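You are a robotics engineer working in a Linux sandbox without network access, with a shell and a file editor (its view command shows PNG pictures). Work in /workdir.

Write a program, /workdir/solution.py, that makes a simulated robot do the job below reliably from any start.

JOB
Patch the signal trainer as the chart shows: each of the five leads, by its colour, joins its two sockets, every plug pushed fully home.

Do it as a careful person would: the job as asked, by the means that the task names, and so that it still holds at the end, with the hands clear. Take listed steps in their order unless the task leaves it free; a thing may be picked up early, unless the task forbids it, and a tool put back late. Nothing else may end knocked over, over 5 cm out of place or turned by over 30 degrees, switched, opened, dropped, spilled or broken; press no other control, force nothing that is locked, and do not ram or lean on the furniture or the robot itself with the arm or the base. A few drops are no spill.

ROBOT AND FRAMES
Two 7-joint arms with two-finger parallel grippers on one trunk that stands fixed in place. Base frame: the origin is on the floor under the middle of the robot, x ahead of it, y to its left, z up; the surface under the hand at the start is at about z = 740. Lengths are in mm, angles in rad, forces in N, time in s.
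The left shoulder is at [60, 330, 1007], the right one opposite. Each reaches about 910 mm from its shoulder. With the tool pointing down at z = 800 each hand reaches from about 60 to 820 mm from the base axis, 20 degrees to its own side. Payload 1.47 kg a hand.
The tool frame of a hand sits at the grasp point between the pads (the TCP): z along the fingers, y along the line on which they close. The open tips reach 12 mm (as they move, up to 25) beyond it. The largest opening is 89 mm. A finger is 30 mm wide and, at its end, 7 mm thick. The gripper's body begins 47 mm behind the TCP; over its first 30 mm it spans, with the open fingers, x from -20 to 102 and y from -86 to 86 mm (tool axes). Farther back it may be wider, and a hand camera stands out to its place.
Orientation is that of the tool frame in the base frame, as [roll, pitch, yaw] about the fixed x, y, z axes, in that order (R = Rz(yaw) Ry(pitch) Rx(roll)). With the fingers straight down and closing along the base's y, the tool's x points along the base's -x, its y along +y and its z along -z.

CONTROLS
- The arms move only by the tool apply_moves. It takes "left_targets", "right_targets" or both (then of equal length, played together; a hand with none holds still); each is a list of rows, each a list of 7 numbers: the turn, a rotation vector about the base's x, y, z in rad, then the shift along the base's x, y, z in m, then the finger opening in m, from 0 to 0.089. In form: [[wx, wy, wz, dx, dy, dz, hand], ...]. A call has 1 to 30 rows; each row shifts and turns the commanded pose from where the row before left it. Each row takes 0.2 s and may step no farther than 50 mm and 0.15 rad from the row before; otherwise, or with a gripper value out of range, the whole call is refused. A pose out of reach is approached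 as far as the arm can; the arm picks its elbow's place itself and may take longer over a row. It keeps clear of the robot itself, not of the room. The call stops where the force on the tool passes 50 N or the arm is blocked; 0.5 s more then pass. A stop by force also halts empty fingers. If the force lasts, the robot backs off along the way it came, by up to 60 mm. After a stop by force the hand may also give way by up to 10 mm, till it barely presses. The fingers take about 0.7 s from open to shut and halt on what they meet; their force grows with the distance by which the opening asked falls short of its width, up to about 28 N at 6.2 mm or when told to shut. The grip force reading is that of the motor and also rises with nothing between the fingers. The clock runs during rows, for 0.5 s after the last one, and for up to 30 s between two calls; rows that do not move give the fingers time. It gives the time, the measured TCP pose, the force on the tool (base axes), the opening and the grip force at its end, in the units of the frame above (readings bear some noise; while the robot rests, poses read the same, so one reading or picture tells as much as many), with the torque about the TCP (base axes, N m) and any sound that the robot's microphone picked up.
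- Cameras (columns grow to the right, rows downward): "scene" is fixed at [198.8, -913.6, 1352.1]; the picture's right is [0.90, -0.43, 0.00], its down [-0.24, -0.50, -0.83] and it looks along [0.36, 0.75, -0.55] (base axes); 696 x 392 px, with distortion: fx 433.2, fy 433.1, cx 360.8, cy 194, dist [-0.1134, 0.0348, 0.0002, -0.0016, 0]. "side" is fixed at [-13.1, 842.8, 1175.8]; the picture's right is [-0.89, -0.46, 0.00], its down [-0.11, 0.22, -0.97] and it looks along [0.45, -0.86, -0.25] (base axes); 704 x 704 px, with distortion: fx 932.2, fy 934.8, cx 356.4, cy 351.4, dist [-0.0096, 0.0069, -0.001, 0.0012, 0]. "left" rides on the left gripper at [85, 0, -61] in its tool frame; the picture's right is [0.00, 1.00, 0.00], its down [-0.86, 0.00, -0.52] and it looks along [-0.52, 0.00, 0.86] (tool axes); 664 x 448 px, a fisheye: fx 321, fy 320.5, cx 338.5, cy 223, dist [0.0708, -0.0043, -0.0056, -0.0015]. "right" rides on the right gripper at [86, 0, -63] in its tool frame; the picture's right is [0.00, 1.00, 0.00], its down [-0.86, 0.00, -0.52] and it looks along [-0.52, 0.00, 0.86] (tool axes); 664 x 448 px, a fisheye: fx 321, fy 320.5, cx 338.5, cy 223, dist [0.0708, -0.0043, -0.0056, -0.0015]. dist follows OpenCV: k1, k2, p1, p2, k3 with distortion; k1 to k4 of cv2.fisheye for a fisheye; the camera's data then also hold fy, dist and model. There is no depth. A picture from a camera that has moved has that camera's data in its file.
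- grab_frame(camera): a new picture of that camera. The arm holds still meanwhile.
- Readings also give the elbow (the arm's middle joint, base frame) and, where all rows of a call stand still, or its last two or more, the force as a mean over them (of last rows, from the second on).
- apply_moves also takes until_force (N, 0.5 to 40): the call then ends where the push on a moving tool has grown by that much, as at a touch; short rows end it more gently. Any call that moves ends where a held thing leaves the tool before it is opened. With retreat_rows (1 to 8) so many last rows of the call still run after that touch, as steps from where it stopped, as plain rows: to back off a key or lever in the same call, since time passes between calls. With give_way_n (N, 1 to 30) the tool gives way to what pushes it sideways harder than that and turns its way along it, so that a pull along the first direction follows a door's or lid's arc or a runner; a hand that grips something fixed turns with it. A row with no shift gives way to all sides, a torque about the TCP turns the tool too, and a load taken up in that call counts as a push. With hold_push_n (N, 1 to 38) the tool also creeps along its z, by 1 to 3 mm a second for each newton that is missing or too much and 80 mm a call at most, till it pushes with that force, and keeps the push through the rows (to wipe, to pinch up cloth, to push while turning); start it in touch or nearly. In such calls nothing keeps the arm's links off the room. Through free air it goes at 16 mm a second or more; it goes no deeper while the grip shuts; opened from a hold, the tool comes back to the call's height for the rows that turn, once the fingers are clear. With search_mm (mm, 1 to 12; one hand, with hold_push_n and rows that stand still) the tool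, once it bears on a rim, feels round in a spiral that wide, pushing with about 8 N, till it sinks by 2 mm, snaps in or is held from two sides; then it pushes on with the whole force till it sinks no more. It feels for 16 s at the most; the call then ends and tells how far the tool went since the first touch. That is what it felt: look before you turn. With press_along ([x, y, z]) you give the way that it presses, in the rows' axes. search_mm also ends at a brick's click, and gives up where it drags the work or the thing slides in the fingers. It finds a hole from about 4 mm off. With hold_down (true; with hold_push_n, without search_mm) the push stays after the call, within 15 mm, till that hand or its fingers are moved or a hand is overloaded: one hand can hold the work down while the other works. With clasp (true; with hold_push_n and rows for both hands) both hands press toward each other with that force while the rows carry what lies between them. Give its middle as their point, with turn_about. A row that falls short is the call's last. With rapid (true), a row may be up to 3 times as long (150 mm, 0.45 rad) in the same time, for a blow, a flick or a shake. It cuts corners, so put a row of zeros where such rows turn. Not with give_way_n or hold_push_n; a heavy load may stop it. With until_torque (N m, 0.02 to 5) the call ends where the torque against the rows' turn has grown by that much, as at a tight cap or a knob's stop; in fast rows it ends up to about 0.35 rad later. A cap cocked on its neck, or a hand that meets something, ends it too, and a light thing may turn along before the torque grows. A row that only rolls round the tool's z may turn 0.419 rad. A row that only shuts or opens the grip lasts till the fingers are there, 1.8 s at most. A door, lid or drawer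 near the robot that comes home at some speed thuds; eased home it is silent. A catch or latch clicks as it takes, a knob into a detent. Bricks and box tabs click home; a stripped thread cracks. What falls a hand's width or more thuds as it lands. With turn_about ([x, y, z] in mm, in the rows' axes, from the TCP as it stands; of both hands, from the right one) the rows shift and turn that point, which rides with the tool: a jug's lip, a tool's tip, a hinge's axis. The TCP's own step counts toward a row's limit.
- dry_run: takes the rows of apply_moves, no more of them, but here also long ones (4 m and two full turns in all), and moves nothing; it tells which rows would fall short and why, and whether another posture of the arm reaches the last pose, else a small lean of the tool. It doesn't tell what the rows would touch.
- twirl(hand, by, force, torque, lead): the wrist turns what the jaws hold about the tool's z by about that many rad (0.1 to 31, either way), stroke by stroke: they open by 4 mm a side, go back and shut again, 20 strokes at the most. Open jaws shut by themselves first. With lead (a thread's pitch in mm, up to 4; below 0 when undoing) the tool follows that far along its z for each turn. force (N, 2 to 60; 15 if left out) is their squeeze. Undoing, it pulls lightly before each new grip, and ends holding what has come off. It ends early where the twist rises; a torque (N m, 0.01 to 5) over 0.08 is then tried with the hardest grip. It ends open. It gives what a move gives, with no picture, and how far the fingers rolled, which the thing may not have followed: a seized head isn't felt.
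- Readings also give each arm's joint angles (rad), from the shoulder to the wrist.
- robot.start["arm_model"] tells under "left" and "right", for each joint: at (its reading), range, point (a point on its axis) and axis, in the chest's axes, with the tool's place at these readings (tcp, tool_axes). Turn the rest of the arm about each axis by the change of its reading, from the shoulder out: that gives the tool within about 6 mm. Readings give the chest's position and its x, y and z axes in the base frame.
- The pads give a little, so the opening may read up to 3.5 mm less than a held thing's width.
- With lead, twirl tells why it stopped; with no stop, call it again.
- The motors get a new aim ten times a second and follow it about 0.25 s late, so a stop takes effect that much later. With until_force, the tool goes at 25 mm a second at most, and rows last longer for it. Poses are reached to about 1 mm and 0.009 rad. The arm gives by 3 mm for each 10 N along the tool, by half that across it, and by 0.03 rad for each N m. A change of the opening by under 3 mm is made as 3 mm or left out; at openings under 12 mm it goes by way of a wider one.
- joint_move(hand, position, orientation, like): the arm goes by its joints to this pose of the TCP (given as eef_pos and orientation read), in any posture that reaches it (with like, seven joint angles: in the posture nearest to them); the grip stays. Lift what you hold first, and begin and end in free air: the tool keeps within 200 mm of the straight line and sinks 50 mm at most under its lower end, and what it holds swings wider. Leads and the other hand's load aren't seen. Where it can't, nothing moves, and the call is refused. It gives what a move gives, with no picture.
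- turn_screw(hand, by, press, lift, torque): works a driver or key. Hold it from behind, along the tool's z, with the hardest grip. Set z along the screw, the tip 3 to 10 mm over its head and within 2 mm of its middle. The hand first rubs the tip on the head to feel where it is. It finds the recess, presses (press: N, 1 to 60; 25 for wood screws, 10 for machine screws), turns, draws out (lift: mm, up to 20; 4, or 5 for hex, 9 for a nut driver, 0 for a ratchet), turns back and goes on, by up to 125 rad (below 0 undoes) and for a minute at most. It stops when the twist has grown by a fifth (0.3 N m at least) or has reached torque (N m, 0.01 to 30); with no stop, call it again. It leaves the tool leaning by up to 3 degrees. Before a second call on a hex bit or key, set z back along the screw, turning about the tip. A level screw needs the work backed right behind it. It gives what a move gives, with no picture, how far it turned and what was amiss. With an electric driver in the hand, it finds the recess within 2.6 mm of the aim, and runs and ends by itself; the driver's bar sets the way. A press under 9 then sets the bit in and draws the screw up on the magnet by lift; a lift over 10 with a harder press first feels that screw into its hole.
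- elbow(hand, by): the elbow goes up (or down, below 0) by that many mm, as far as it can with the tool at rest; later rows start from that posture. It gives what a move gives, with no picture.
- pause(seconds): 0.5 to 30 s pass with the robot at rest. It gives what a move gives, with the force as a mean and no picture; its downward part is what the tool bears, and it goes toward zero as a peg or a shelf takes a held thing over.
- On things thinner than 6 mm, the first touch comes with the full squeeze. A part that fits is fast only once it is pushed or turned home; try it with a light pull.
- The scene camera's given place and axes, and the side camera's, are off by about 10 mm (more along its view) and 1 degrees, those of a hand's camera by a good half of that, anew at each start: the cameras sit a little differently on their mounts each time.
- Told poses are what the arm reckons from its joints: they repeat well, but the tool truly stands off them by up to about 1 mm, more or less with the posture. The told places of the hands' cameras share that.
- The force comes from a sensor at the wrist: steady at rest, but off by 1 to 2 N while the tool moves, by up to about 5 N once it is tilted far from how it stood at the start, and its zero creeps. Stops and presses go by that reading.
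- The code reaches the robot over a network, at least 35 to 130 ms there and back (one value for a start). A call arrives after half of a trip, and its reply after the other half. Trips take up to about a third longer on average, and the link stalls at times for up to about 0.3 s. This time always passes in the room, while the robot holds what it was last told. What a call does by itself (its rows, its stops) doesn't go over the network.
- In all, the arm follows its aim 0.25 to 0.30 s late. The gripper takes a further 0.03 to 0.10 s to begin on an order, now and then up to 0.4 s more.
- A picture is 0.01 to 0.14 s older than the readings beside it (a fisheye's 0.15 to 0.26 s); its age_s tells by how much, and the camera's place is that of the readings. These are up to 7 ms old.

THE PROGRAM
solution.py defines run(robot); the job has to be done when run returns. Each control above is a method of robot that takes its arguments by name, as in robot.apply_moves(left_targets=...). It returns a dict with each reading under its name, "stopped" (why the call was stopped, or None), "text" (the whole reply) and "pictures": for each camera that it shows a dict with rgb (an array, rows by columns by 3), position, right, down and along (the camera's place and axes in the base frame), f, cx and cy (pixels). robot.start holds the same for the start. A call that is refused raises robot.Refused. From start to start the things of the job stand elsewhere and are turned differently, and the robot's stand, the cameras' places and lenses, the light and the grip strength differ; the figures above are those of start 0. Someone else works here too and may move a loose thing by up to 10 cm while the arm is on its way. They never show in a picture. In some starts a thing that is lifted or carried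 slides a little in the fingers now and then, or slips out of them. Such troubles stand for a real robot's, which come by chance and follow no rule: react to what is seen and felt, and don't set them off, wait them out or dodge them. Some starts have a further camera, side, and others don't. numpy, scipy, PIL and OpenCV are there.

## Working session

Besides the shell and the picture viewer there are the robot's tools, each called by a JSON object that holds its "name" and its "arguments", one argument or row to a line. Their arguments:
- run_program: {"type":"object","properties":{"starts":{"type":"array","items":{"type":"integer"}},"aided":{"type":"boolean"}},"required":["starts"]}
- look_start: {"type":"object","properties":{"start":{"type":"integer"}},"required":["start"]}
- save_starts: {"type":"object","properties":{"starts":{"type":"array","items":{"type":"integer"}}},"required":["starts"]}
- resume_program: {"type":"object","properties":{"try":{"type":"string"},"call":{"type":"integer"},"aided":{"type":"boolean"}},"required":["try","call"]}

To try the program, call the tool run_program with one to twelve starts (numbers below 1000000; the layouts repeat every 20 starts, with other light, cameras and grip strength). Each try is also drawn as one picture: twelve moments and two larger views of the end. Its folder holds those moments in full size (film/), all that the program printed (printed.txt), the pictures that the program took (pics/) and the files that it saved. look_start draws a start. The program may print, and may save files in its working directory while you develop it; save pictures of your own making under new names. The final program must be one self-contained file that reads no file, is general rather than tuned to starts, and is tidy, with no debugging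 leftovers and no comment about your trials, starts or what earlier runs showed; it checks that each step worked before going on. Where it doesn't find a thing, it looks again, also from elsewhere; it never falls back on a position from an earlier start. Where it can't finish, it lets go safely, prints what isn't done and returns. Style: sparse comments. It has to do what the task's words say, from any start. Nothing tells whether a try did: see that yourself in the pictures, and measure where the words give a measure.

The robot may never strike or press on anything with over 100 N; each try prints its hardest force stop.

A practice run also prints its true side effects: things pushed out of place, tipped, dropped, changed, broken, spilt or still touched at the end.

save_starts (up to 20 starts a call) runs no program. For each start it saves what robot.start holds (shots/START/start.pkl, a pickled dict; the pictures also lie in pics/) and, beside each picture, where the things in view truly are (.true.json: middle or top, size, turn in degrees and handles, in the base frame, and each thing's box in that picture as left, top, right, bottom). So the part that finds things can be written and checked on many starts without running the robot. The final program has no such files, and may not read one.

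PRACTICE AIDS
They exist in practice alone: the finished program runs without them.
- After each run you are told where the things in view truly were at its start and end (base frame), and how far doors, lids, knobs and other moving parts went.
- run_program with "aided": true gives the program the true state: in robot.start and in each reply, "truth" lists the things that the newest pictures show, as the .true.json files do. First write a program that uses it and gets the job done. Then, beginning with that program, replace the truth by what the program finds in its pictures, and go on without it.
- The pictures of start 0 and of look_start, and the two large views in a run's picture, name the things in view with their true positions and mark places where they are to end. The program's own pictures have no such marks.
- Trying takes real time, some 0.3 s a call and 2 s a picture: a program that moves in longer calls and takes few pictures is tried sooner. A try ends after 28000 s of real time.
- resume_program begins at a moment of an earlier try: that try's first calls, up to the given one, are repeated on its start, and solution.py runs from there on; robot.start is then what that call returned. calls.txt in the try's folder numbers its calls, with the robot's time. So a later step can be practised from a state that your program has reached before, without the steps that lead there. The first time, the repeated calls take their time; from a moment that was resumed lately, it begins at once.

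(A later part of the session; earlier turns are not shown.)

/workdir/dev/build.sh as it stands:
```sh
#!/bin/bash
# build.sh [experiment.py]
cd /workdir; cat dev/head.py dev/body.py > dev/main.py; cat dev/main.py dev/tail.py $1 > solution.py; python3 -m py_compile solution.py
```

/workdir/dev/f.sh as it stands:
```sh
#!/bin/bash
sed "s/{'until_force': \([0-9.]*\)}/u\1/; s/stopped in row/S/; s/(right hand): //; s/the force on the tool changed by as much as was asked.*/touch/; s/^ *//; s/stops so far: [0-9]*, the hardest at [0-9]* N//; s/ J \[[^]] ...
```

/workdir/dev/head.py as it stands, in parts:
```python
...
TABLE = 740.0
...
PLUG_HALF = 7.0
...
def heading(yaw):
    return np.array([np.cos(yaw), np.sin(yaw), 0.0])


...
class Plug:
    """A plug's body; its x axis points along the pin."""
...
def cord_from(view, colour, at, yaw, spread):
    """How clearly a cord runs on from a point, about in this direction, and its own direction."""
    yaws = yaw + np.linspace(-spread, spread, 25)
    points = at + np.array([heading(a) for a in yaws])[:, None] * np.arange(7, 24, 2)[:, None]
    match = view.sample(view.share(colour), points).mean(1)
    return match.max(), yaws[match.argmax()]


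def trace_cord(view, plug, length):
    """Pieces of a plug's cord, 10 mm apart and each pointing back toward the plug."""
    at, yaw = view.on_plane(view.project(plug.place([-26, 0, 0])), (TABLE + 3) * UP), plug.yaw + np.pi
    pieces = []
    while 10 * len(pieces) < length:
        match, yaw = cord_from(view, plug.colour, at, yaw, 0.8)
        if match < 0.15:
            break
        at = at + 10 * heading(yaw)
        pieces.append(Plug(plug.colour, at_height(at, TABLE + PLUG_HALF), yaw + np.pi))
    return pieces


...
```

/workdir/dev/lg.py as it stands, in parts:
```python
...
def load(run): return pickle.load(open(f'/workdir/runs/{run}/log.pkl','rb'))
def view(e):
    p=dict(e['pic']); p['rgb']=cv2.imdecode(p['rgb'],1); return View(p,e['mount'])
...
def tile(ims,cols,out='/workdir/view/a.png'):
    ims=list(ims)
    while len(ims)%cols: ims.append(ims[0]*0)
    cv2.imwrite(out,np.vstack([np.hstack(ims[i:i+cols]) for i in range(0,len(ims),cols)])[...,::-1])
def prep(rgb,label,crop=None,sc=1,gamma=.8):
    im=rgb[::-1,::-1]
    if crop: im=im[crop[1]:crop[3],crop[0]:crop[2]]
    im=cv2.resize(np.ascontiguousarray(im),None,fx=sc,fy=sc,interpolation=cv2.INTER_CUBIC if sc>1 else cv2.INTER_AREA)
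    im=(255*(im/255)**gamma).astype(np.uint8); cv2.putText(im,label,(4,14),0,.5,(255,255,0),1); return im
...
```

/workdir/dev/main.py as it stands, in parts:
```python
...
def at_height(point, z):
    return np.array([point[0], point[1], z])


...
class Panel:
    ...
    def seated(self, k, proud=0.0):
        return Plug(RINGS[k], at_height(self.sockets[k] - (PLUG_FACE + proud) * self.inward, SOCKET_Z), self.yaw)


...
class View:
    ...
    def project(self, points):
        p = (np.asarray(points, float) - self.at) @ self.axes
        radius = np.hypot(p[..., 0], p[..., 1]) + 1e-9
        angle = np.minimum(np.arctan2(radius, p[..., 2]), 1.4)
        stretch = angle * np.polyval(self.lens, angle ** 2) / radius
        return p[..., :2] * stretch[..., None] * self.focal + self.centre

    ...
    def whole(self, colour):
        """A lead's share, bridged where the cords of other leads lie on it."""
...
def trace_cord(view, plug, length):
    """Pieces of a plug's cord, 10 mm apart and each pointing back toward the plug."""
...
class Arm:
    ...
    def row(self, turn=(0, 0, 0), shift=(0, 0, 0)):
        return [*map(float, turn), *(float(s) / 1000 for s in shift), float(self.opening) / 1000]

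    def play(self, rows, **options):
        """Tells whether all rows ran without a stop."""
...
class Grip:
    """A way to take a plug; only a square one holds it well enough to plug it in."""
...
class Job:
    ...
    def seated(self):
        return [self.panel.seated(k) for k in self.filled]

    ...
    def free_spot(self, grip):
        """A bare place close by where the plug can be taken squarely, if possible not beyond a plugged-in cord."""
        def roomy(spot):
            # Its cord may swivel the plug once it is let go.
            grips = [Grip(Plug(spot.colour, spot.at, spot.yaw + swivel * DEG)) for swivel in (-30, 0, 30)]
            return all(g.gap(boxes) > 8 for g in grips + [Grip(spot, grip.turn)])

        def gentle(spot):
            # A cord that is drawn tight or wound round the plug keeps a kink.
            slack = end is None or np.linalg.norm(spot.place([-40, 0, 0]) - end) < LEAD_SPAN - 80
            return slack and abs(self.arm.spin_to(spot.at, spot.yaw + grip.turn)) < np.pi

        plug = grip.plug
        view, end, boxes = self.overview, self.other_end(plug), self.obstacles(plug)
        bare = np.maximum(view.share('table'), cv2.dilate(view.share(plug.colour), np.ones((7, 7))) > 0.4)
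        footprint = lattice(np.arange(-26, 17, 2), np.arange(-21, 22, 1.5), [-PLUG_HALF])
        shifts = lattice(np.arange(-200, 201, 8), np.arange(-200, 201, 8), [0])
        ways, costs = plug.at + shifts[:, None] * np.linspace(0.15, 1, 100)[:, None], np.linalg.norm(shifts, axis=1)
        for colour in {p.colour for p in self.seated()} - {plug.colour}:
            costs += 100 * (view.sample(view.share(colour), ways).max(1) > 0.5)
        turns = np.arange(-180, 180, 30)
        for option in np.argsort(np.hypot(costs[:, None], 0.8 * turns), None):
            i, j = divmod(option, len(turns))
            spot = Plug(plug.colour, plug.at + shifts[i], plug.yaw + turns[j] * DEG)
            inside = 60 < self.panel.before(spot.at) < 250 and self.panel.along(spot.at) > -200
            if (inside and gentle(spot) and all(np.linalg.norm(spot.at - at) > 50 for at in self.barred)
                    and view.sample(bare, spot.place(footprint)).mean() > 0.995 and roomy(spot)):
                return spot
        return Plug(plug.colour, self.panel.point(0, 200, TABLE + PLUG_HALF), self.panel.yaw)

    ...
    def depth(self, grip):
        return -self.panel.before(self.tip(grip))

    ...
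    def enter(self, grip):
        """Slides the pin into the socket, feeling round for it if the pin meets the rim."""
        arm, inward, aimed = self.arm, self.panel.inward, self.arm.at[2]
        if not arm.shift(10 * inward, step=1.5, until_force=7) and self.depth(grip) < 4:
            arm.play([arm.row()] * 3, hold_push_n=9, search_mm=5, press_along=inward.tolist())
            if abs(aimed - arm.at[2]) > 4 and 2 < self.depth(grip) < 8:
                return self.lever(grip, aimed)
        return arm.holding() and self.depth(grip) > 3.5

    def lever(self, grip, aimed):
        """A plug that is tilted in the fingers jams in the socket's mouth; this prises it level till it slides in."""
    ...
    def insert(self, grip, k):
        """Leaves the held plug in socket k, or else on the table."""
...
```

View /workdir/view/a.png

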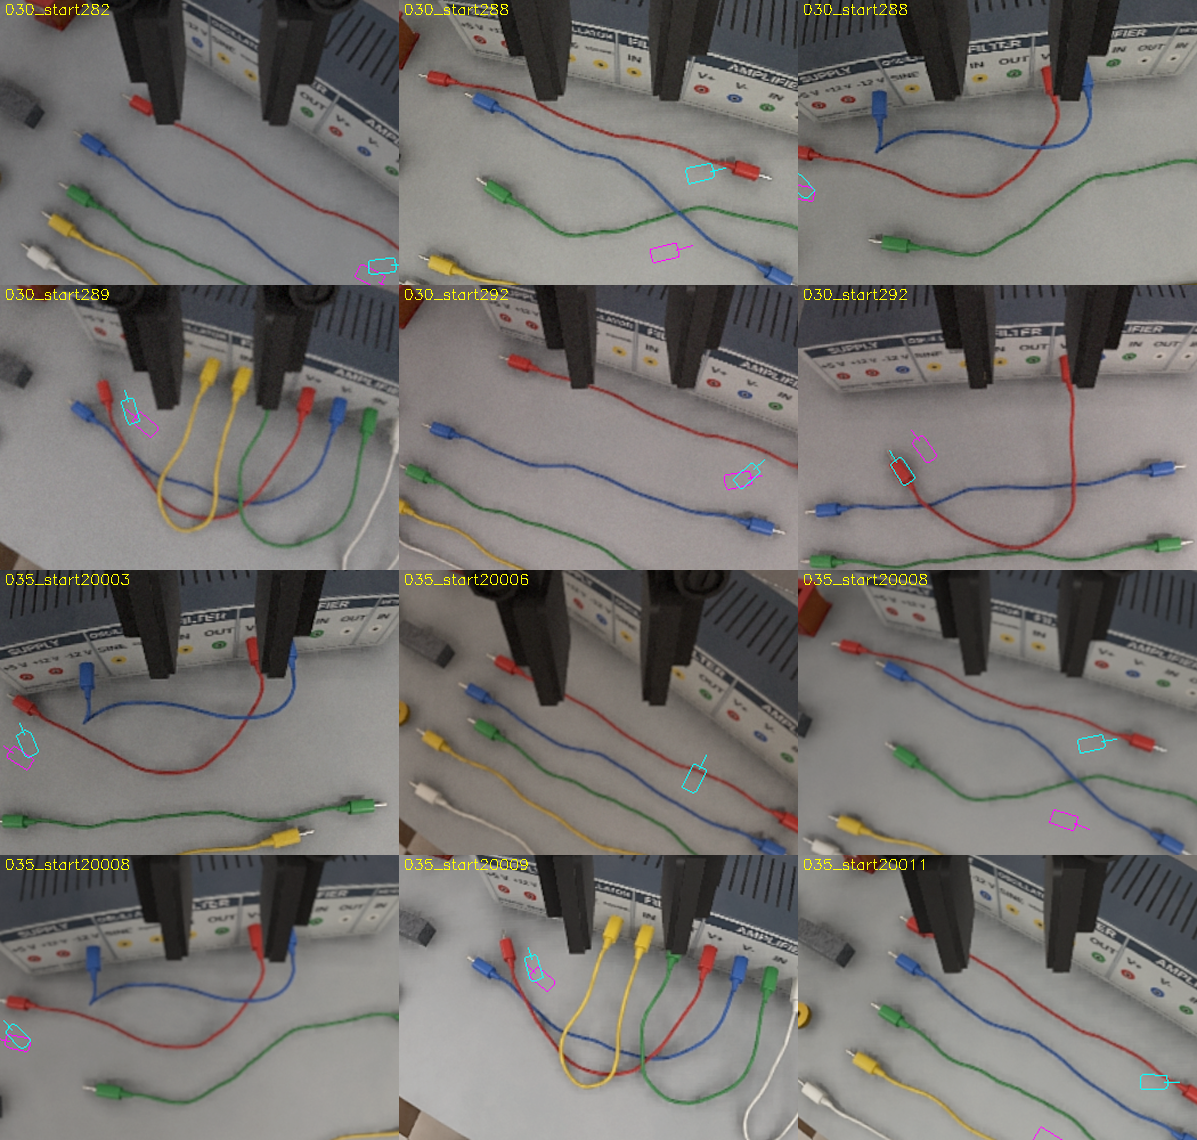

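```bash
cd /workdir; python3 - <<'E'
h=open('dev/head.py').read(); b=open('dev/body.py').read()
def rep(s,a,c):
    assert s.count(a)==1,a
    return s.replace(a,c)
b=rep(b,"inside = 60 <","inside = 70 <")
b=rep(b,'''            arm.play([arm.row()] * 3, hold_push_n=9, search_mm=5, press_along=inward.tolist())
            if abs(aimed - arm.at[2]) > 4 and 2 < self.depth(grip) < 8:
                return self.lever(grip, aimed)
''','''            rim = self.depth(grip)
            arm.play([arm.row()] * 3, hold_push_n=9, search_mm=5, press_along=inward.tolist())
            if abs(aimed - arm.at[2]) > 4 and self.depth(grip) < rim + 7:
                return self.depth(grip) > rim + 2.5 and self.lever(grip, aimed)
''')
open('dev/body.py','w').write(b)
E
dev/build.sh; cp dev/main.py solution.py
for r in 044_start21059 035_start20019 028_start271 029_start293 035_start20011; do grep -h -B1 "search_mm" runs/$r/log.txt | grep -v "^--" | tr -s ' ' | sed 's/ F .*first touch//; s/ F .*//; s/| .*//' | paste - - | cut -c1-130 | head -6; done
cat > dev/t_haul.py <<'E'
import sys; sys.path.insert(0,'/workdir/dev')
from lg import *
L=load('044_start21059'); ims=[]
for i in (6,18,28):
    e=L[i]; v=view(e); pan=Panel(*e['panel']); im=v.rgb.copy()
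    a=len(trace_cord(v,pan.seated(8),340)); v.cache['blue']=v.whole('blue'); tr=trace_cord(v,pan.seated(8),340); print(i,a,len(tr))
    for p in tr: cv2.circle(im,tuple(v.project(at_height(p.at,743)).astype(int)),1,(255,0,255),-1)
    ims.append(prep(im,str(i),(150,100,480,330),1.2))
tile(ims,3)
E
python3 dev/t_haul.py
```

```text
 #35 t321 r n8 [528.8 -85.4 807.6]	 #36 t338 r n3 [529.1 -87.9 812.5]: [0.5, -2.6, 5.3]
 #70 t410 r n8 [529.8 -85.3 807.7]	 #71 t428 r n3 [530.1 -87. 812.5]: [0.4, -2.2, 5.2]
 #117 t226 r n8 [529.8 -84.1 805.4]	 #118 t243 r n3 [533.4 -85.1 812. ]: [3.3, -1.1, 6.6] 
 #170 t341 r n8 [528.2 -84.4 804.6]	 #171 t358 r n3 [531.8 -85.3 810.8]: [3.7, -1.6, 7.0] 
 #225 t457 r n8 [529. -85.4 805.3]	 #226 t474 r n3 [532.8 -85. 811.4]: [3.4, 0.2, 7.0]
 #278 t574 r n8 [ 557. -328.3 805.5]	 #279 t578 r n3 [ 568.3 -326.9 806.9]: [11.3, 1.4, 1.5] 
 #541 t1093 r n8 [522.3 -85.7 812.7]	 #542 t1096 r n3 [529.5 -84.3 813.7]: [7.2, 1.1, 1.0] 
 #635 t1272 r n8 [540.8 -80.2 808.9]	 #636 t1288 r n3 [544.8 -80.7 815.3]: [3.7, -1.1, 6.7] 
 #412 t805 r n8 [652.4 -30.8 806.1]	 #413 t817 r n3 [656.2 -31.8 810.8]: [3.9, -1.0, 4.6] 
 #85 t167 r n8 [ 531.6 -320.6 805.2]	 #86 t173 r n3 [ 537.3 -321.9 810.6]: [5.3, -1.0, 5.1] 
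 #54 t113 r n8 [ 633.8 -240. 806.7]	 #55 t116 r n3 [ 644. -240.6 808.1]: [10.1, -0.6, 1.4] 
 #112 t227 r n8 [649.1 -29.9 805.4]	 #113 t236 r n3 [654.3 -30.6 808.8]: [5.1, -0.9, 3.8] 
6 10 10
18 8 8
28 7 7
```

View /workdir/view/a.png

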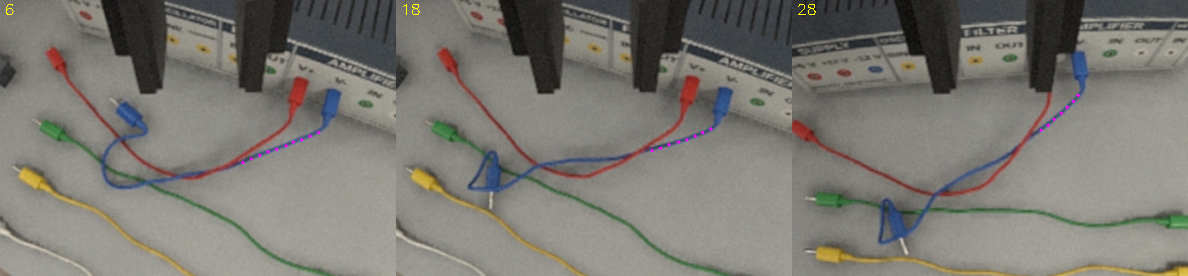

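```bash
cd /workdir; python3 - <<'E'
h=open('dev/head.py').read()
def rep(s,a,c):
    assert s.count(a)==1,a
    return s.replace(a,c)
h=rep(h,'''    pieces = []
    while 10 * len(pieces) < length:
        match, yaw = cord_from(view, plug.colour, at, yaw, 0.8)
        if match < 0.15:
            break
        at = at + 10 * heading(yaw)
        pieces.append(Plug(plug.colour, at_height(at, TABLE + PLUG_HALF), yaw + np.pi))
    return pieces
''','''    pieces, hidden = [], 0
    while 10 * len(pieces) < length and hidden < 5:
        match, way = cord_from(view, plug.colour, at, yaw, 0.8)
        yaw, hidden = (way, 0) if match > 0.25 else (yaw, hidden + 1)
        at = at + 10 * heading(yaw)
        pieces.append(Plug(plug.colour, at_height(at, TABLE + PLUG_HALF), yaw + np.pi))
    return pieces[:len(pieces) - hidden]
''')
open('dev/head.py','w').write(h)
E
dev/build.sh; python3 dev/t_haul.py
```

```text
6 32 32
18 28 28
28 27 27
```

{"name": "run_program", "arguments": {
  "starts": [22019,22039,22059,22079,22099,22119,22006,22018]
}}

```text
start 22019: the program ran to its end; ended at 817 s after 401 calls; force stops 0; side effects: none; picture: runs/046_start22019/film.png
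truly, at the start (base frame, mm): red patch lead middle [511.0, -122.0, 743.0]; red patch plug middle [516.0, 66.0, 747.0], turned -5.0 degrees; red patch plug middle [505.0, -310.0, 747.0], turned 178.0 degrees; blue patch lead middle [520.0, -265.0, 743.0]; blue patch plug middle [525.0, -77.0, 747.0], turned -173.0 degrees; blue patch plug middle [516.0, -453.0, 747.0], turned -10.0 degrees; yellow patch lead middle [373.0, -230.0, 743.0]; yellow patch plug middle [373.0, -42.0, 747.0], turned -19.0 degrees; yellow patch plug middle [373.0, -418.0, 747.0], turned -165.0 degrees; green patch lead middle [428.0, -221.0, 743.0]; green patch plug middle [430.0, -33.0, 747.0], turned 179.0 degrees; green patch plug middle [427.0, -409.0, 747.0], turned 5.0 degrees; white patch lead middle [321.0, -213.0, 743.0]; white patch plug middle [306.0, -26.0, 747.0], turned 9.0 degrees; white patch plug middle [334.0, -401.0, 747.0], turned 178.0 degrees; iron yoke middle [459.0, 100.0, 753.0], turned -90.0 degrees
truly, at the end (base frame, mm): red patch lead middle [477.0, -162.0, 767.0]; red patch plug middle [550.0, -47.0, 786.0], turned -59.0 degrees; red patch plug middle [577.0, -256.0, 786.0], turned -157.0 degrees; blue patch lead middle [512.0, -184.0, 762.0]; blue patch plug middle [554.0, -82.0, 786.0], turned -83.0 degrees; blue patch plug middle [581.0, -290.0, 786.0], turned 102.0 degrees; yellow patch lead middle [465.0, -182.0, 765.0]; yellow patch plug middle [563.0, -151.0, 786.0], turned 48.0 degrees; yellow patch plug middle [568.0, -186.0, 786.0], turned -117.0 degrees; green patch lead middle [482.0, -284.0, 764.0]; green patch plug middle [572.0, -221.0, 786.0], turned 30.0 degrees; green patch plug middle [586.0, -325.0, 786.0], turned -111.0 degrees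; white patch lead middle [491.0, -388.0, 764.0]; white patch plug middle [590.0, -360.0, 786.0], turned -11.0 degrees; white patch plug middle [595.0, -395.0, 786.0], turned -159.0 degrees; signal trainer middle [634.0, -195.0, 795.0], turned -83.0 degrees
10 [3, 3, 2, 2, 2]

start 22039: the program ran to its end; ended at 797 s after 402 calls; force stops 0; side effects: none; picture: runs/046_start22039/film.png
truly, at the start (base frame, mm): red patch lead middle [511.0, -122.0, 743.0]; red patch plug middle [516.0, 66.0, 747.0], turned -5.0 degrees; red patch plug middle [505.0, -310.0, 747.0], turned 178.0 degrees; blue patch lead middle [520.0, -265.0, 743.0]; blue patch plug middle [525.0, -77.0, 747.0], turned -173.0 degrees; blue patch plug middle [516.0, -453.0, 747.0], turned -10.0 degrees; yellow patch lead middle [373.0, -230.0, 743.0]; yellow patch plug middle [373.0, -42.0, 747.0], turned -19.0 degrees; yellow patch plug middle [373.0, -418.0, 747.0], turned -165.0 degrees; green patch lead middle [428.0, -221.0, 743.0]; green patch plug middle [430.0, -33.0, 747.0], turned 179.0 degrees; green patch plug middle [427.0, -409.0, 747.0], turned 5.0 degrees; white patch lead middle [320.0, -213.0, 743.0]; white patch plug middle [306.0, -26.0, 747.0], turned 9.0 degrees; white patch plug middle [334.0, -401.0, 747.0], turned 178.0 degrees; brass thumb nut middle [369.0, 68.0, 747.0], turned -90.0 degrees
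truly, at the end (base frame, mm): red patch lead middle [477.0, -163.0, 767.0]; red patch plug middle [550.0, -48.0, 786.0], turned -60.0 degrees; red patch plug middle [576.0, -256.0, 786.0], turned -91.0 degrees; blue patch lead middle [511.0, -184.0, 762.0]; blue patch plug middle [554.0, -82.0, 786.0], turned -83.0 degrees; blue patch plug middle [581.0, -291.0, 786.0], turned 102.0 degrees; yellow patch lead middle [465.0, -182.0, 765.0]; yellow patch plug middle [563.0, -152.0, 786.0], turned -55.0 degrees; yellow patch plug middle [568.0, -187.0, 786.0], turned 118.0 degrees; green patch lead middle [482.0, -284.0, 764.0]; green patch plug middle [572.0, -221.0, 786.0], turned -44.0 degrees; green patch plug middle [585.0, -325.0, 786.0], turned 150.0 degrees; white patch lead middle [491.0, -388.0, 765.0]; white patch plug middle [590.0, -360.0, 786.0], turned -103.0 degrees; white patch plug middle [594.0, -395.0, 786.0], turned 154.0 degrees; signal trainer middle [634.0, -196.0, 795.0], turned -83.0 degrees
10 [3, 3, 2, 2, 2]

start 22059: the program ran to its end; ended at 777 s after 397 calls; force stops 0; side effects: none; picture: runs/046_start22059/film.png
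truly, at the start (base frame, mm): red patch lead middle [511.0, -122.0, 743.0]; red patch plug middle [516.0, 66.0, 747.0], turned -5.0 degrees; red patch plug middle [505.0, -310.0, 747.0], turned 178.0 degrees; blue patch lead middle [520.0, -265.0, 743.0]; blue patch plug middle [525.0, -77.0, 747.0], turned -173.0 degrees; blue patch plug middle [516.0, -453.0, 747.0], turned -10.0 degrees; yellow patch lead middle [373.0, -230.0, 743.0]; yellow patch plug middle [373.0, -42.0, 747.0], turned -19.0 degrees; yellow patch plug middle [373.0, -418.0, 747.0], turned -165.0 degrees; green patch lead middle [428.0, -221.0, 743.0]; green patch plug middle [430.0, -33.0, 747.0], turned 179.0 degrees; green patch plug middle [427.0, -409.0, 747.0], turned 5.0 degrees; white patch lead middle [320.0, -213.0, 743.0]; white patch plug middle [306.0, -26.0, 747.0], turned 9.0 degrees; white patch plug middle [334.0, -401.0, 747.0], turned 178.0 degrees; brass thumb nut middle [369.0, 68.0, 747.0], turned -90.0 degrees
truly, at the end (base frame, mm): red patch lead middle [477.0, -163.0, 767.0]; red patch plug middle [550.0, -48.0, 786.0], turned -56.0 degrees; red patch plug middle [577.0, -256.0, 786.0], turned -110.0 degrees; blue patch lead middle [510.0, -184.0, 762.0]; blue patch plug middle [554.0, -82.0, 786.0], turned -83.0 degrees; blue patch plug middle [581.0, -291.0, 786.0], turned 103.0 degrees; yellow patch lead middle [465.0, -182.0, 765.0]; yellow patch plug middle [563.0, -152.0, 786.0], turned 73.0 degrees; yellow patch plug middle [568.0, -186.0, 786.0], turned 150.0 degrees; green patch lead middle [482.0, -284.0, 764.0]; green patch plug middle [572.0, -221.0, 786.0], turned -33.0 degrees; green patch plug middle [586.0, -325.0, 786.0], turned 173.0 degrees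; white patch lead middle [491.0, -388.0, 765.0]; white patch plug middle [590.0, -360.0, 786.0], turned -10.0 degrees; white patch plug middle [594.0, -395.0, 786.0], turned -174.0 degrees; signal trainer middle [634.0, -196.0, 795.0], turned -83.0 degrees
10 [3, 3, 2, 2, 2]

start 22079: the program ran to its end; ended at 777 s after 395 calls; force stops 0; side effects: none; picture: runs/046_start22079/film.png
truly, at the start (base frame, mm): red patch lead middle [511.0, -122.0, 743.0]; red patch plug middle [516.0, 66.0, 747.0], turned -5.0 degrees; red patch plug middle [505.0, -310.0, 747.0], turned 178.0 degrees; blue patch lead middle [520.0, -265.0, 743.0]; blue patch plug middle [525.0, -77.0, 747.0], turned -173.0 degrees; blue patch plug middle [516.0, -453.0, 747.0], turned -10.0 degrees; yellow patch lead middle [373.0, -230.0, 743.0]; yellow patch plug middle [373.0, -42.0, 747.0], turned -19.0 degrees; yellow patch plug middle [373.0, -418.0, 747.0], turned -165.0 degrees; green patch lead middle [428.0, -221.0, 743.0]; green patch plug middle [430.0, -33.0, 747.0], turned 179.0 degrees; green patch plug middle [427.0, -409.0, 747.0], turned 5.0 degrees; white patch lead middle [320.0, -213.0, 743.0]; white patch plug middle [306.0, -26.0, 747.0], turned 9.0 degrees; white patch plug middle [334.0, -401.0, 747.0], turned 178.0 degrees; brass thumb nut middle [369.0, 68.0, 747.0], turned -90.0 degrees
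truly, at the end (base frame, mm): red patch lead middle [517.0, -136.0, 764.0]; red patch plug middle [550.0, -48.0, 786.0], turned -79.0 degrees; red patch plug middle [576.0, -256.0, 786.0], turned 102.0 degrees; blue patch lead middle [483.0, -199.0, 767.0]; blue patch plug middle [554.0, -82.0, 786.0], turned -58.0 degrees; blue patch plug middle [581.0, -291.0, 786.0], turned -106.0 degrees; yellow patch lead middle [465.0, -182.0, 765.0]; yellow patch plug middle [563.0, -152.0, 786.0], turned 16.0 degrees; yellow patch plug middle [568.0, -187.0, 786.0], turned 154.0 degrees; green patch lead middle [482.0, -284.0, 763.0]; green patch plug middle [572.0, -221.0, 786.0], turned 18.0 degrees; green patch plug middle [585.0, -325.0, 786.0], turned 124.0 degrees; white patch lead middle [491.0, -388.0, 765.0]; white patch plug middle [590.0, -360.0, 786.0], turned -171.0 degrees; white patch plug middle [594.0, -395.0, 786.0], turned 138.0 degrees; signal trainer middle [634.0, -196.0, 795.0], turned -83.0 degrees
10 [2, 3, 2, 2, 2]

start 22099: the program ran to its end; ended at 826 s after 403 calls; force stops 0; side effects: none; picture: runs/046_start22099/film.png
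truly, at the start (base frame, mm): red patch lead middle [511.0, -122.0, 743.0]; red patch plug middle [516.0, 66.0, 747.0], turned -5.0 degrees; red patch plug middle [505.0, -310.0, 747.0], turned 178.0 degrees; blue patch lead middle [520.0, -265.0, 743.0]; blue patch plug middle [525.0, -77.0, 747.0], turned -173.0 degrees; blue patch plug middle [516.0, -453.0, 747.0], turned -10.0 degrees; yellow patch lead middle [373.0, -230.0, 743.0]; yellow patch plug middle [373.0, -42.0, 747.0], turned -19.0 degrees; yellow patch plug middle [373.0, -418.0, 747.0], turned -165.0 degrees; green patch lead middle [428.0, -221.0, 743.0]; green patch plug middle [430.0, -33.0, 747.0], turned 179.0 degrees; green patch plug middle [427.0, -409.0, 747.0], turned 5.0 degrees; white patch lead middle [321.0, -213.0, 743.0]; white patch plug middle [306.0, -26.0, 747.0], turned 9.0 degrees; white patch plug middle [334.0, -401.0, 747.0], turned 178.0 degrees; brass thumb nut middle [369.0, 68.0, 747.0], turned -90.0 degrees
truly, at the end (base frame, mm): red patch lead middle [477.0, -162.0, 767.0]; red patch plug middle [550.0, -47.0, 786.0], turned -63.0 degrees; red patch plug middle [577.0, -256.0, 786.0], turned -97.0 degrees; blue patch lead middle [501.0, -188.0, 763.0]; blue patch plug middle [554.0, -82.0, 786.0], turned -83.0 degrees; blue patch plug middle [581.0, -290.0, 786.0], turned 101.0 degrees; yellow patch lead middle [465.0, -182.0, 765.0]; yellow patch plug middle [563.0, -151.0, 786.0], turned 68.0 degrees; yellow patch plug middle [568.0, -186.0, 786.0], turned 126.0 degrees; green patch lead middle [482.0, -284.0, 764.0]; green patch plug middle [572.0, -221.0, 786.0], turned 84.0 degrees; green patch plug middle [586.0, -325.0, 786.0], turned 121.0 degrees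; white patch lead middle [491.0, -388.0, 765.0]; white patch plug middle [590.0, -360.0, 786.0], turned -157.0 degrees; white patch plug middle [594.0, -395.0, 786.0], turned -147.0 degrees; signal trainer middle [634.0, -195.0, 795.0], turned -83.0 degrees
10 [3, 3, 2, 2, 2]

start 22119: the program ran to its end; ended at 783 s after 404 calls; force stops 0; side effects: none; picture: runs/046_start22119/film.png
truly, at the start (base frame, mm): red patch lead middle [511.0, -122.0, 743.0]; red patch plug middle [516.0, 66.0, 747.0], turned -5.0 degrees; red patch plug middle [505.0, -310.0, 747.0], turned 178.0 degrees; blue patch lead middle [520.0, -265.0, 743.0]; blue patch plug middle [525.0, -77.0, 747.0], turned -173.0 degrees; blue patch plug middle [516.0, -453.0, 747.0], turned -10.0 degrees; yellow patch lead middle [373.0, -230.0, 743.0]; yellow patch plug middle [373.0, -42.0, 747.0], turned -19.0 degrees; yellow patch plug middle [373.0, -418.0, 747.0], turned -165.0 degrees; green patch lead middle [428.0, -221.0, 743.0]; green patch plug middle [430.0, -33.0, 747.0], turned 179.0 degrees; green patch plug middle [427.0, -409.0, 747.0], turned 5.0 degrees; white patch lead middle [321.0, -213.0, 743.0]; white patch plug middle [306.0, -26.0, 747.0], turned 9.0 degrees; white patch plug middle [334.0, -401.0, 747.0], turned 178.0 degrees; brass thumb nut middle [369.0, 68.0, 747.0], turned -90.0 degrees
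truly, at the end (base frame, mm): red patch lead middle [477.0, -162.0, 767.0]; red patch plug middle [550.0, -47.0, 786.0], turned -58.0 degrees; red patch plug middle [577.0, -256.0, 786.0], turned -117.0 degrees; blue patch lead middle [512.0, -183.0, 762.0]; blue patch plug middle [554.0, -82.0, 786.0], turned -83.0 degrees; blue patch plug middle [581.0, -290.0, 786.0], turned 102.0 degrees; yellow patch lead middle [465.0, -182.0, 765.0]; yellow patch plug middle [563.0, -151.0, 786.0], turned 59.0 degrees; yellow patch plug middle [568.0, -186.0, 786.0], turned 109.0 degrees; green patch lead middle [482.0, -284.0, 764.0]; green patch plug middle [572.0, -221.0, 786.0], turned 62.0 degrees; green patch plug middle [585.0, -325.0, 786.0], turned -176.0 degrees; white patch lead middle [491.0, -389.0, 764.0]; white patch plug middle [590.0, -360.0, 786.0], turned -5.0 degrees; white patch plug middle [594.0, -395.0, 786.0], turned -151.0 degrees; signal trainer middle [634.0, -195.0, 795.0], turned -83.0 degrees
10 [3, 3, 2, 2, 2]

start 22006: the program ran to its end; ended at 760 s after 396 calls; force stops 0; side effects: none; picture: runs/046_start22006/film.png
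truly, at the start (base frame, mm): red patch lead middle [536.0, -203.0, 743.0]; red patch plug middle [537.0, -15.0, 747.0], turned -4.0 degrees; red patch plug middle [533.0, -391.0, 747.0], turned 179.0 degrees; blue patch lead middle [493.0, -194.0, 743.0]; blue patch plug middle [490.0, -6.0, 747.0], turned -170.0 degrees; blue patch plug middle [497.0, -382.0, 747.0], turned -7.0 degrees; yellow patch lead middle [421.0, -182.0, 743.0]; yellow patch plug middle [417.0, 6.0, 747.0], turned 5.0 degrees; yellow patch plug middle [425.0, -370.0, 747.0], turned 175.0 degrees; green patch lead middle [460.0, -230.0, 743.0]; green patch plug middle [460.0, -42.0, 747.0], turned -156.0 degrees; green patch plug middle [460.0, -418.0, 747.0], turned -20.0 degrees; white patch lead middle [379.0, -211.0, 743.0]; white patch plug middle [364.0, -24.0, 747.0], turned 9.0 degrees; white patch plug middle [393.0, -398.0, 747.0], turned 178.0 degrees; brass thumb nut middle [419.0, 68.0, 747.0], turned -90.0 degrees
truly, at the end (base frame, mm): red patch lead middle [516.0, -152.0, 766.0]; red patch plug middle [620.0, -64.0, 786.0], turned -44.0 degrees; red patch plug middle [583.0, -271.0, 786.0], turned 85.0 degrees; blue patch lead middle [556.0, -179.0, 765.0]; blue patch plug middle [614.0, -98.0, 786.0], turned -98.0 degrees; blue patch plug middle [576.0, -305.0, 786.0], turned -104.0 degrees; yellow patch lead middle [499.0, -163.0, 765.0]; yellow patch plug middle [601.0, -167.0, 786.0], turned 46.0 degrees; yellow patch plug middle [595.0, -202.0, 786.0], turned 105.0 degrees; green patch lead middle [508.0, -243.0, 766.0]; green patch plug middle [589.0, -236.0, 786.0], turned -93.0 degrees; green patch plug middle [570.0, -339.0, 786.0], turned 89.0 degrees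; white patch lead middle [461.0, -370.0, 765.0]; white patch plug middle [564.0, -374.0, 786.0], turned -130.0 degrees; white patch plug middle [558.0, -408.0, 786.0], turned 146.0 degrees; signal trainer middle [656.0, -231.0, 795.0], turned -100.0 degrees
10 [3, 2, 2, 2, 2]

start 22018: the program ran to its end; ended at 831 s after 414 calls; force stops 0; side effects: none; picture: runs/046_start22018/film.png
truly, at the start (base frame, mm): red patch lead middle [503.0, -264.0, 743.0]; red patch plug middle [507.0, -76.0, 747.0], turned -4.0 degrees; red patch plug middle [499.0, -452.0, 747.0], turned 178.0 degrees; blue patch lead middle [545.0, -169.0, 743.0]; blue patch plug middle [528.0, 18.0, 747.0], turned -166.0 degrees; blue patch plug middle [563.0, -356.0, 747.0], turned -3.0 degrees; yellow patch lead middle [458.0, -203.0, 743.0]; yellow patch plug middle [450.0, -15.0, 747.0], turned 6.0 degrees; yellow patch plug middle [465.0, -391.0, 747.0], turned 176.0 degrees; green patch lead middle [423.0, -227.0, 743.0]; green patch plug middle [416.0, -39.0, 747.0], turned -179.0 degrees; green patch plug middle [430.0, -414.0, 747.0], turned 8.0 degrees; white patch lead middle [321.0, -223.0, 743.0]; white patch plug middle [326.0, -35.0, 747.0], turned 3.0 degrees; white patch plug middle [315.0, -411.0, 747.0], turned 172.0 degrees; iron yoke middle [459.0, 100.0, 753.0], turned -90.0 degrees
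truly, at the end (base frame, mm): red patch lead middle [540.0, -135.0, 765.0]; red patch plug middle [581.0, -48.0, 786.0], turned -176.0 degrees; red patch plug middle [590.0, -258.0, 786.0], turned 128.0 degrees; blue patch lead middle [554.0, -170.0, 762.0]; blue patch plug middle [582.0, -83.0, 786.0], turned -83.0 degrees; blue patch plug middle [592.0, -293.0, 786.0], turned 100.0 degrees; yellow patch lead middle [493.0, -187.0, 763.0]; yellow patch plug middle [586.0, -153.0, 786.0], turned -88.0 degrees; yellow patch plug middle [587.0, -188.0, 786.0], turned 95.0 degrees; green patch lead middle [494.0, -281.0, 763.0]; green patch plug middle [589.0, -223.0, 786.0], turned 61.0 degrees; green patch plug middle [594.0, -328.0, 786.0], turned 113.0 degrees; white patch lead middle [494.0, -383.0, 765.0]; white patch plug middle [595.0, -363.0, 786.0], turned 78.0 degrees; white patch plug middle [597.0, -398.0, 786.0], turned 162.0 degrees; signal trainer middle [653.0, -203.0, 795.0], turned -87.0 degrees
10 [2, 4, 2, 2, 2]
```

```bash
cd /workdir; dev/build.sh; cp dev/main.py solution.py; cp dev/main.py dev/final_046.py; python3 dev/spots.py 046; for d in runs/046*; do echo $d search $(grep -c search_mm $d/log.txt) lever $(grep -c '> lever' $d/log.txt) sticks $(grep -c '> sticks' $d/log.txt) drag $(grep -c '> drag' $d/log.txt) nosnap $(grep -c 'push_home = None False' $d/log.txt) left $(grep -c 'left the tool' $d/log.txt) thud $(grep -ci 'thud' $d/log.txt); done; ls runs/046_start22019
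```

```text
046_22006 ov 6 red 0.97 F 90 0 d 204 turn 0 rows 11 stops 0 next 0.96=T
046_22018 ov 6 blue 0.94 F 0 20 d 183 turn -30 rows 13 stops 0 next 0.93=T
046_22018 ov 63 blue 0.97 F 0 13 d 25 turn -30 rows 12 stops 0 next 0.97=T
046_22019 ov 18 blue 0.97 F 0 16 d 40 turn 0 rows 9 stops 0 next 0.85=T
046_22019 ov 26 red 0.96 F 0 16 d 32 turn 0 rows 9 stops 0 next 0.97=T
046_22039 ov 18 blue 0.98 F 0 16 d 40 turn 0 rows 9 stops 0 next 0.85=T
046_22039 ov 26 red 0.97 F 0 16 d 32 turn 0 rows 9 stops 0 next 0.98=T
046_22059 ov 18 blue 0.97 F 0 16 d 40 turn 0 rows 9 stops 0 next 0.84=T
046_22059 ov 26 red 0.97 F 0 16 d 32 turn 0 rows 9 stops 0 next 0.97=T
046_22099 ov 18 blue 0.98 F 0 16 d 47 turn 0 rows 9 stops 0 next 0.85=T
046_22099 ov 26 red 0.97 F 0 16 d 32 turn 0 rows 9 stops 0 next 0.97=T
046_22119 ov 18 blue 0.98 F 0 16 d 40 turn 0 rows 9 stops 0 next 0.86=T
046_22119 ov 27 red 0.97 F 0 16 d 32 turn 0 rows 9 stops 0 next 0.98=T
runs/046_start22006 search 1 lever 0 sticks 0 drag 0 nosnap 0 left 0 thud 0
runs/046_start22018 search 0 lever 0 sticks 0 drag 0 nosnap 0 left 0 thud 0
runs/046_start22019 search 0 lever 0 sticks 0 drag 0 nosnap 0 left 0 thud 0
runs/046_start22039 search 0 lever 0 sticks 0 drag 0 nosnap 0 left 0 thud 0
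runs/046_start22059 search 0 lever 0 sticks 0 drag 0 nosnap 0 left 0 thud 0
runs/046_start22079 search 1 lever 0 sticks 0 drag 1 nosnap 0 left 0 thud 0
runs/046_start22099 search 1 lever 0 sticks 0 drag 0 nosnap 0 left 0 thud 0
runs/046_start22119 search 0 lever 0 sticks 0 drag 0 nosnap 0 left 0 thud 0
calls.txt
film
film.png
log.pkl
log.txt
pics
printed.txt
solution.py
```

View /workdir/runs/046_start22059/film.png

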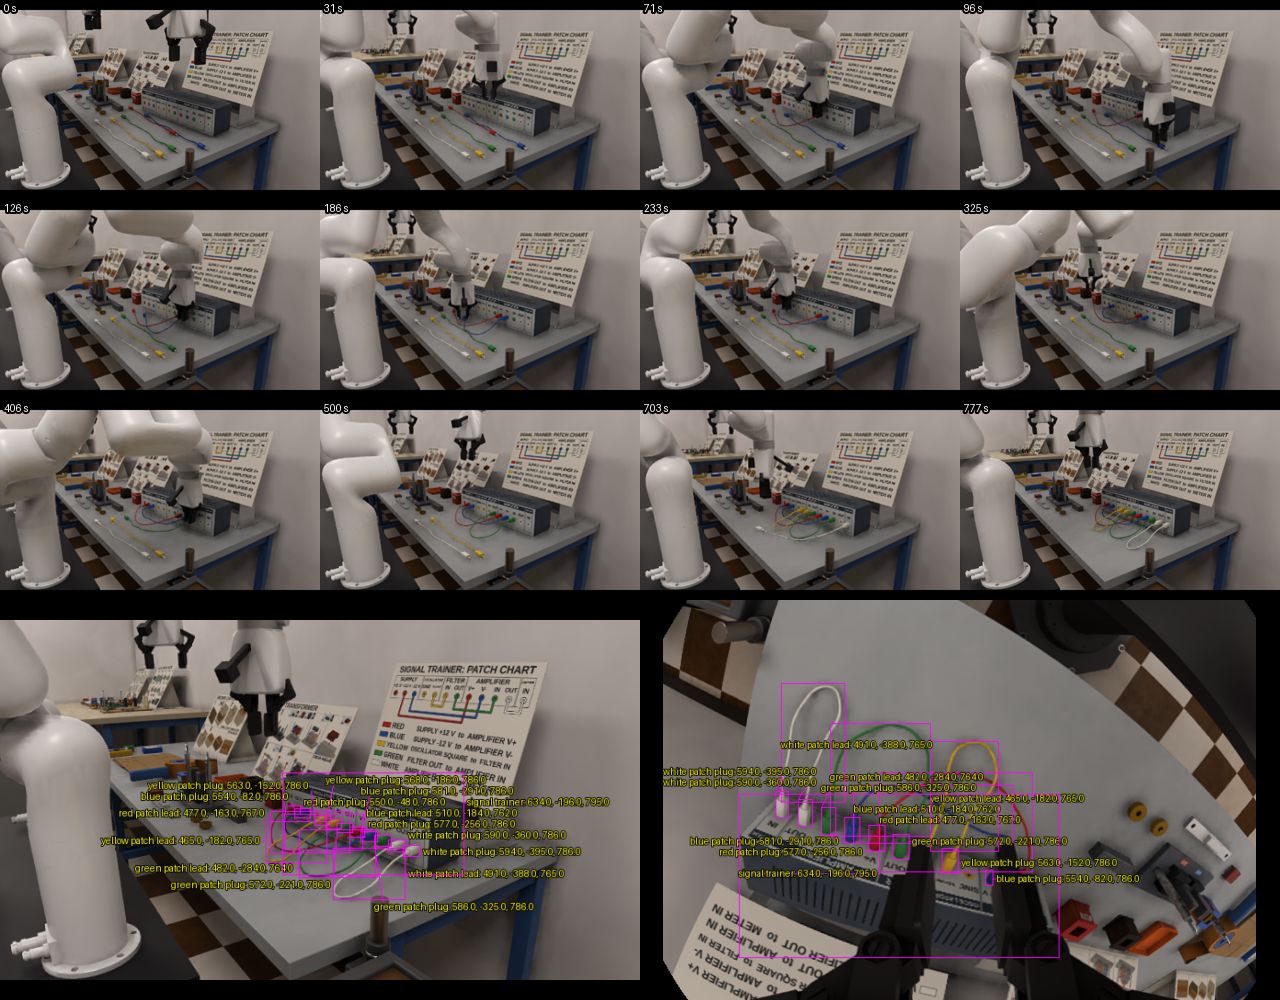

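```bash
cd /workdir; grep -n -B3 -A3 "> drag" runs/046_start22079/log.txt | dev/f.sh 150 | cut -d- -f2- | head -12; python3 - <<'E'
import sys; sys.path.insert(0,'/workdir/dev')
from lg import *
np.set_printoptions(precision=4)
for run,call in (('040_start21059',148),('035_start20019',116)):
    e=[x for x in load(run) if x['call']<=call][-1]; print(run,e['call'],e['tag'],e['mount'].round(4).tolist(),e['panel'],e['grip'])
E
grep -A3 "#116 " runs/035_start20019/log.txt | dev/f.sh 120; sed -n '/def insert/,/def secure/p' dev/body.py
```

```text
   < take = False Grip(sq=False,turn=0,lean=13,w=22,z=769.3,held=None) 
   #95 t188 r n3 [498.7 -72.  829.6] F [-0.1 -0.1  0. ] w 21.3  
   #96 t191 r n2 [487.  -70.4 884.1] F [ 0.   0.  -0.3] w 21.3 u6 
121.   747. ]@62/0.00, blue[ 488.9 -129.8  747. ]@62/0.00, blue[ 484.2 -138.6  747. ]@62/0.00, blue[ 479.4 -147.4  747. ]
     > take  Grip(sq=True,turn=0,lean=4,w=16,z=766.2,held=None)
       #97 t192 r n4 [ 489.2 -129.   885.5] F [-0.2 -0.6  0.1] w 16.5  
       #98 t197 r n4 [ 492.1 -123.7  781.4] F [-0.1 -0.1  0. ] w 16.5 u6 
040_start21059 145 line_up [-3.2843, -1.0219, -9.3406, 0.0071, 0.0037, 0.011] (array([ 579.3032, -202.1834,  785.9816]), 0.13044008332700835) ('blue', array([-8.0455,  0.    , 21.8996]))
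035_start20019 113 line_up [1.1639, -4.5431, -1.9774, -0.0018, -0.0076, -0.0026] (array([ 580.0665, -202.4631,  785.5534]), 0.12833559556268614) ('blue', array([-8.0297, -0.    , 20.1801]))
#116 t224 r n2 [524.4 -85.7 805.1] F [-0.2 -0.2 -0.6] w 17.3  
< line_up = True  
> enter  Grip(sq=True,turn=0,lean=4,w=24,z=767.3,held=[-8.  -0.  20.2])
#117 t226 r n8 [529.8 -84.1 805.4] F [-0.3 -0.5 -0.7] w 17.3 u7 S 8 touch
    def insert(self, grip, k):
        """Leaves the held plug in socket k, or else on the table."""
        arm = self.arm
        if self.line_up(grip, k):
            unloaded, arm.snapped = arm.force, False
            if self.enter(grip):
                self.push_home(grip, unloaded)
            if arm.snapped or self.depth(grip) > 8 and self.sticks():
                self.let_go()
                return self.secure(k, arm.snapped)
            arm.shift(-(self.depth(grip) + 20) * self.panel.inward, step=4)
        if arm.holding():
            self.set_down(grip)
        self.let_go()

    def secure(self, k, snapped):
```

```bash
cd /workdir; cat > dev/x_lever.py <<'E'

def _experiment(j):
    a = j.arm; a.opening = 0
    if a.width < 16: mount, mid, yaw, held = [-3.2843, -1.0219, -9.3406, 0.0071, 0.0037, 0.011], [579.5, -202.1, 786], 0.1345, [-8.05, 0, 21.9]
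    else: mount, mid, yaw, held = [1.1639, -4.5431, -1.9774, -0.0018, -0.0076, -0.0026], [580.07, -202.46, 785.55], 0.1283, [-8.03, 0, 20.18]
    a.mount = np.array(mount); j.panel = Panel(mid, yaw); j.labels = {}; j.filled = {7, 8}
    g = Grip(j.panel.seated(2)); g.held = np.array(held); g.tip = g.held + 29 * g.plug.axes[:, 0] @ g.axes
    j.line_up = lambda *x: True; j.set_down = lambda g: print('set down')
    j.insert(g, 2)
E
dev/build.sh dev/x_lever.py
```

```text
(no output)
```

{"name": "resume_program", "arguments": {
  "try": "040_start21059",
  "call": 148
}}

```text
start 21059: the program ran to its end; ended at 321 s after 5 calls; force stops 0; side effects: none; picture: runs/047_start21059/film.png
truly, at the start (base frame, mm): red patch lead middle [511.0, -122.0, 743.0]; red patch plug middle [516.0, 66.0, 747.0], turned -5.0 degrees; red patch plug middle [505.0, -310.0, 747.0], turned 178.0 degrees; blue patch lead middle [520.0, -265.0, 743.0]; blue patch plug middle [525.0, -77.0, 747.0], turned -173.0 degrees; blue patch plug middle [516.0, -453.0, 747.0], turned -10.0 degrees; yellow patch lead middle [373.0, -230.0, 743.0]; yellow patch plug middle [373.0, -42.0, 747.0], turned -19.0 degrees; yellow patch plug middle [373.0, -418.0, 747.0], turned -165.0 degrees; green patch lead middle [428.0, -221.0, 743.0]; green patch plug middle [430.0, -33.0, 747.0], turned 179.0 degrees; green patch plug middle [427.0, -409.0, 747.0], turned 5.0 degrees; white patch lead middle [321.0, -213.0, 743.0]; white patch plug middle [306.0, -26.0, 747.0], turned 9.0 degrees; white patch plug middle [334.0, -401.0, 747.0], turned 178.0 degrees; brass thumb nut middle [369.0, 68.0, 747.0], turned -90.0 degrees
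truly, at the end (base frame, mm): red patch lead middle [477.0, -152.0, 756.0]; red patch plug middle [507.0, 16.0, 747.0], turned -18.0 degrees; red patch plug middle [576.0, -256.0, 786.0], turned 106.0 degrees; blue patch lead middle [540.0, -161.0, 757.0]; blue patch plug middle [516.0, -93.0, 754.0], turned -104.0 degrees; blue patch plug middle [581.0, -290.0, 786.0], turned 116.0 degrees; yellow patch lead middle [373.0, -230.0, 743.0]; yellow patch plug middle [373.0, -42.0, 747.0], turned -19.0 degrees; yellow patch plug middle [373.0, -418.0, 747.0], turned -165.0 degrees; green patch lead middle [428.0, -221.0, 743.0]; green patch plug middle [430.0, -33.0, 747.0], turned 176.0 degrees; green patch plug middle [427.0, -409.0, 747.0], turned 8.0 degrees; white patch lead middle [321.0, -213.0, 743.0]; white patch plug middle [306.0, -26.0, 747.0], turned 9.0 degrees; white patch plug middle [334.0, -401.0, 747.0], turned 178.0 degrees; signal trainer middle [634.0, -195.0, 795.0], turned -83.0 degrees
set down
0 [0, 0, 0, 0, 0]
```

{"name": "resume_program", "arguments": {
  "try": "035_start20019",
  "call": 116
}}

```text
start 20019: the program ran to its end; ended at 271 s after 23 calls; force stops 0; side effects: none; picture: runs/048_start20019/film.png
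truly, at the start (base frame, mm): red patch lead middle [511.0, -122.0, 743.0]; red patch plug middle [516.0, 66.0, 747.0], turned -5.0 degrees; red patch plug middle [505.0, -310.0, 747.0], turned 178.0 degrees; blue patch lead middle [520.0, -265.0, 743.0]; blue patch plug middle [525.0, -77.0, 747.0], turned -173.0 degrees; blue patch plug middle [516.0, -453.0, 747.0], turned -10.0 degrees; yellow patch lead middle [373.0, -230.0, 743.0]; yellow patch plug middle [373.0, -42.0, 747.0], turned -19.0 degrees; yellow patch plug middle [373.0, -418.0, 747.0], turned -165.0 degrees; green patch lead middle [428.0, -221.0, 743.0]; green patch plug middle [430.0, -33.0, 747.0], turned 179.0 degrees; green patch plug middle [427.0, -409.0, 747.0], turned 5.0 degrees; white patch lead middle [320.0, -213.0, 743.0]; white patch plug middle [306.0, -26.0, 747.0], turned 9.0 degrees; white patch plug middle [334.0, -401.0, 747.0], turned 178.0 degrees; brass thumb nut middle [369.0, 68.0, 747.0], turned -90.0 degrees
truly, at the end (base frame, mm): red patch lead middle [478.0, -155.0, 754.0]; red patch plug middle [507.0, 14.0, 747.0], turned -19.0 degrees; red patch plug middle [576.0, -256.0, 786.0], turned -137.0 degrees; blue patch lead middle [502.0, -174.0, 766.0]; blue patch plug middle [554.0, -82.0, 786.0], turned 176.0 degrees; blue patch plug middle [581.0, -290.0, 786.0], turned -94.0 degrees; yellow patch lead middle [373.0, -230.0, 743.0]; yellow patch plug middle [373.0, -42.0, 747.0], turned -19.0 degrees; yellow patch plug middle [373.0, -418.0, 747.0], turned -165.0 degrees; green patch lead middle [428.0, -221.0, 743.0]; green patch plug middle [430.0, -33.0, 747.0], turned 178.0 degrees; green patch plug middle [427.0, -409.0, 747.0], turned 6.0 degrees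; white patch lead middle [320.0, -213.0, 743.0]; white patch plug middle [306.0, -26.0, 747.0], turned 9.0 degrees; white patch plug middle [334.0, -401.0, 747.0], turned 178.0 degrees; signal trainer middle [634.0, -195.0, 795.0], turned -83.0 degrees
1 [0, 0, 0, 0, 0]
```

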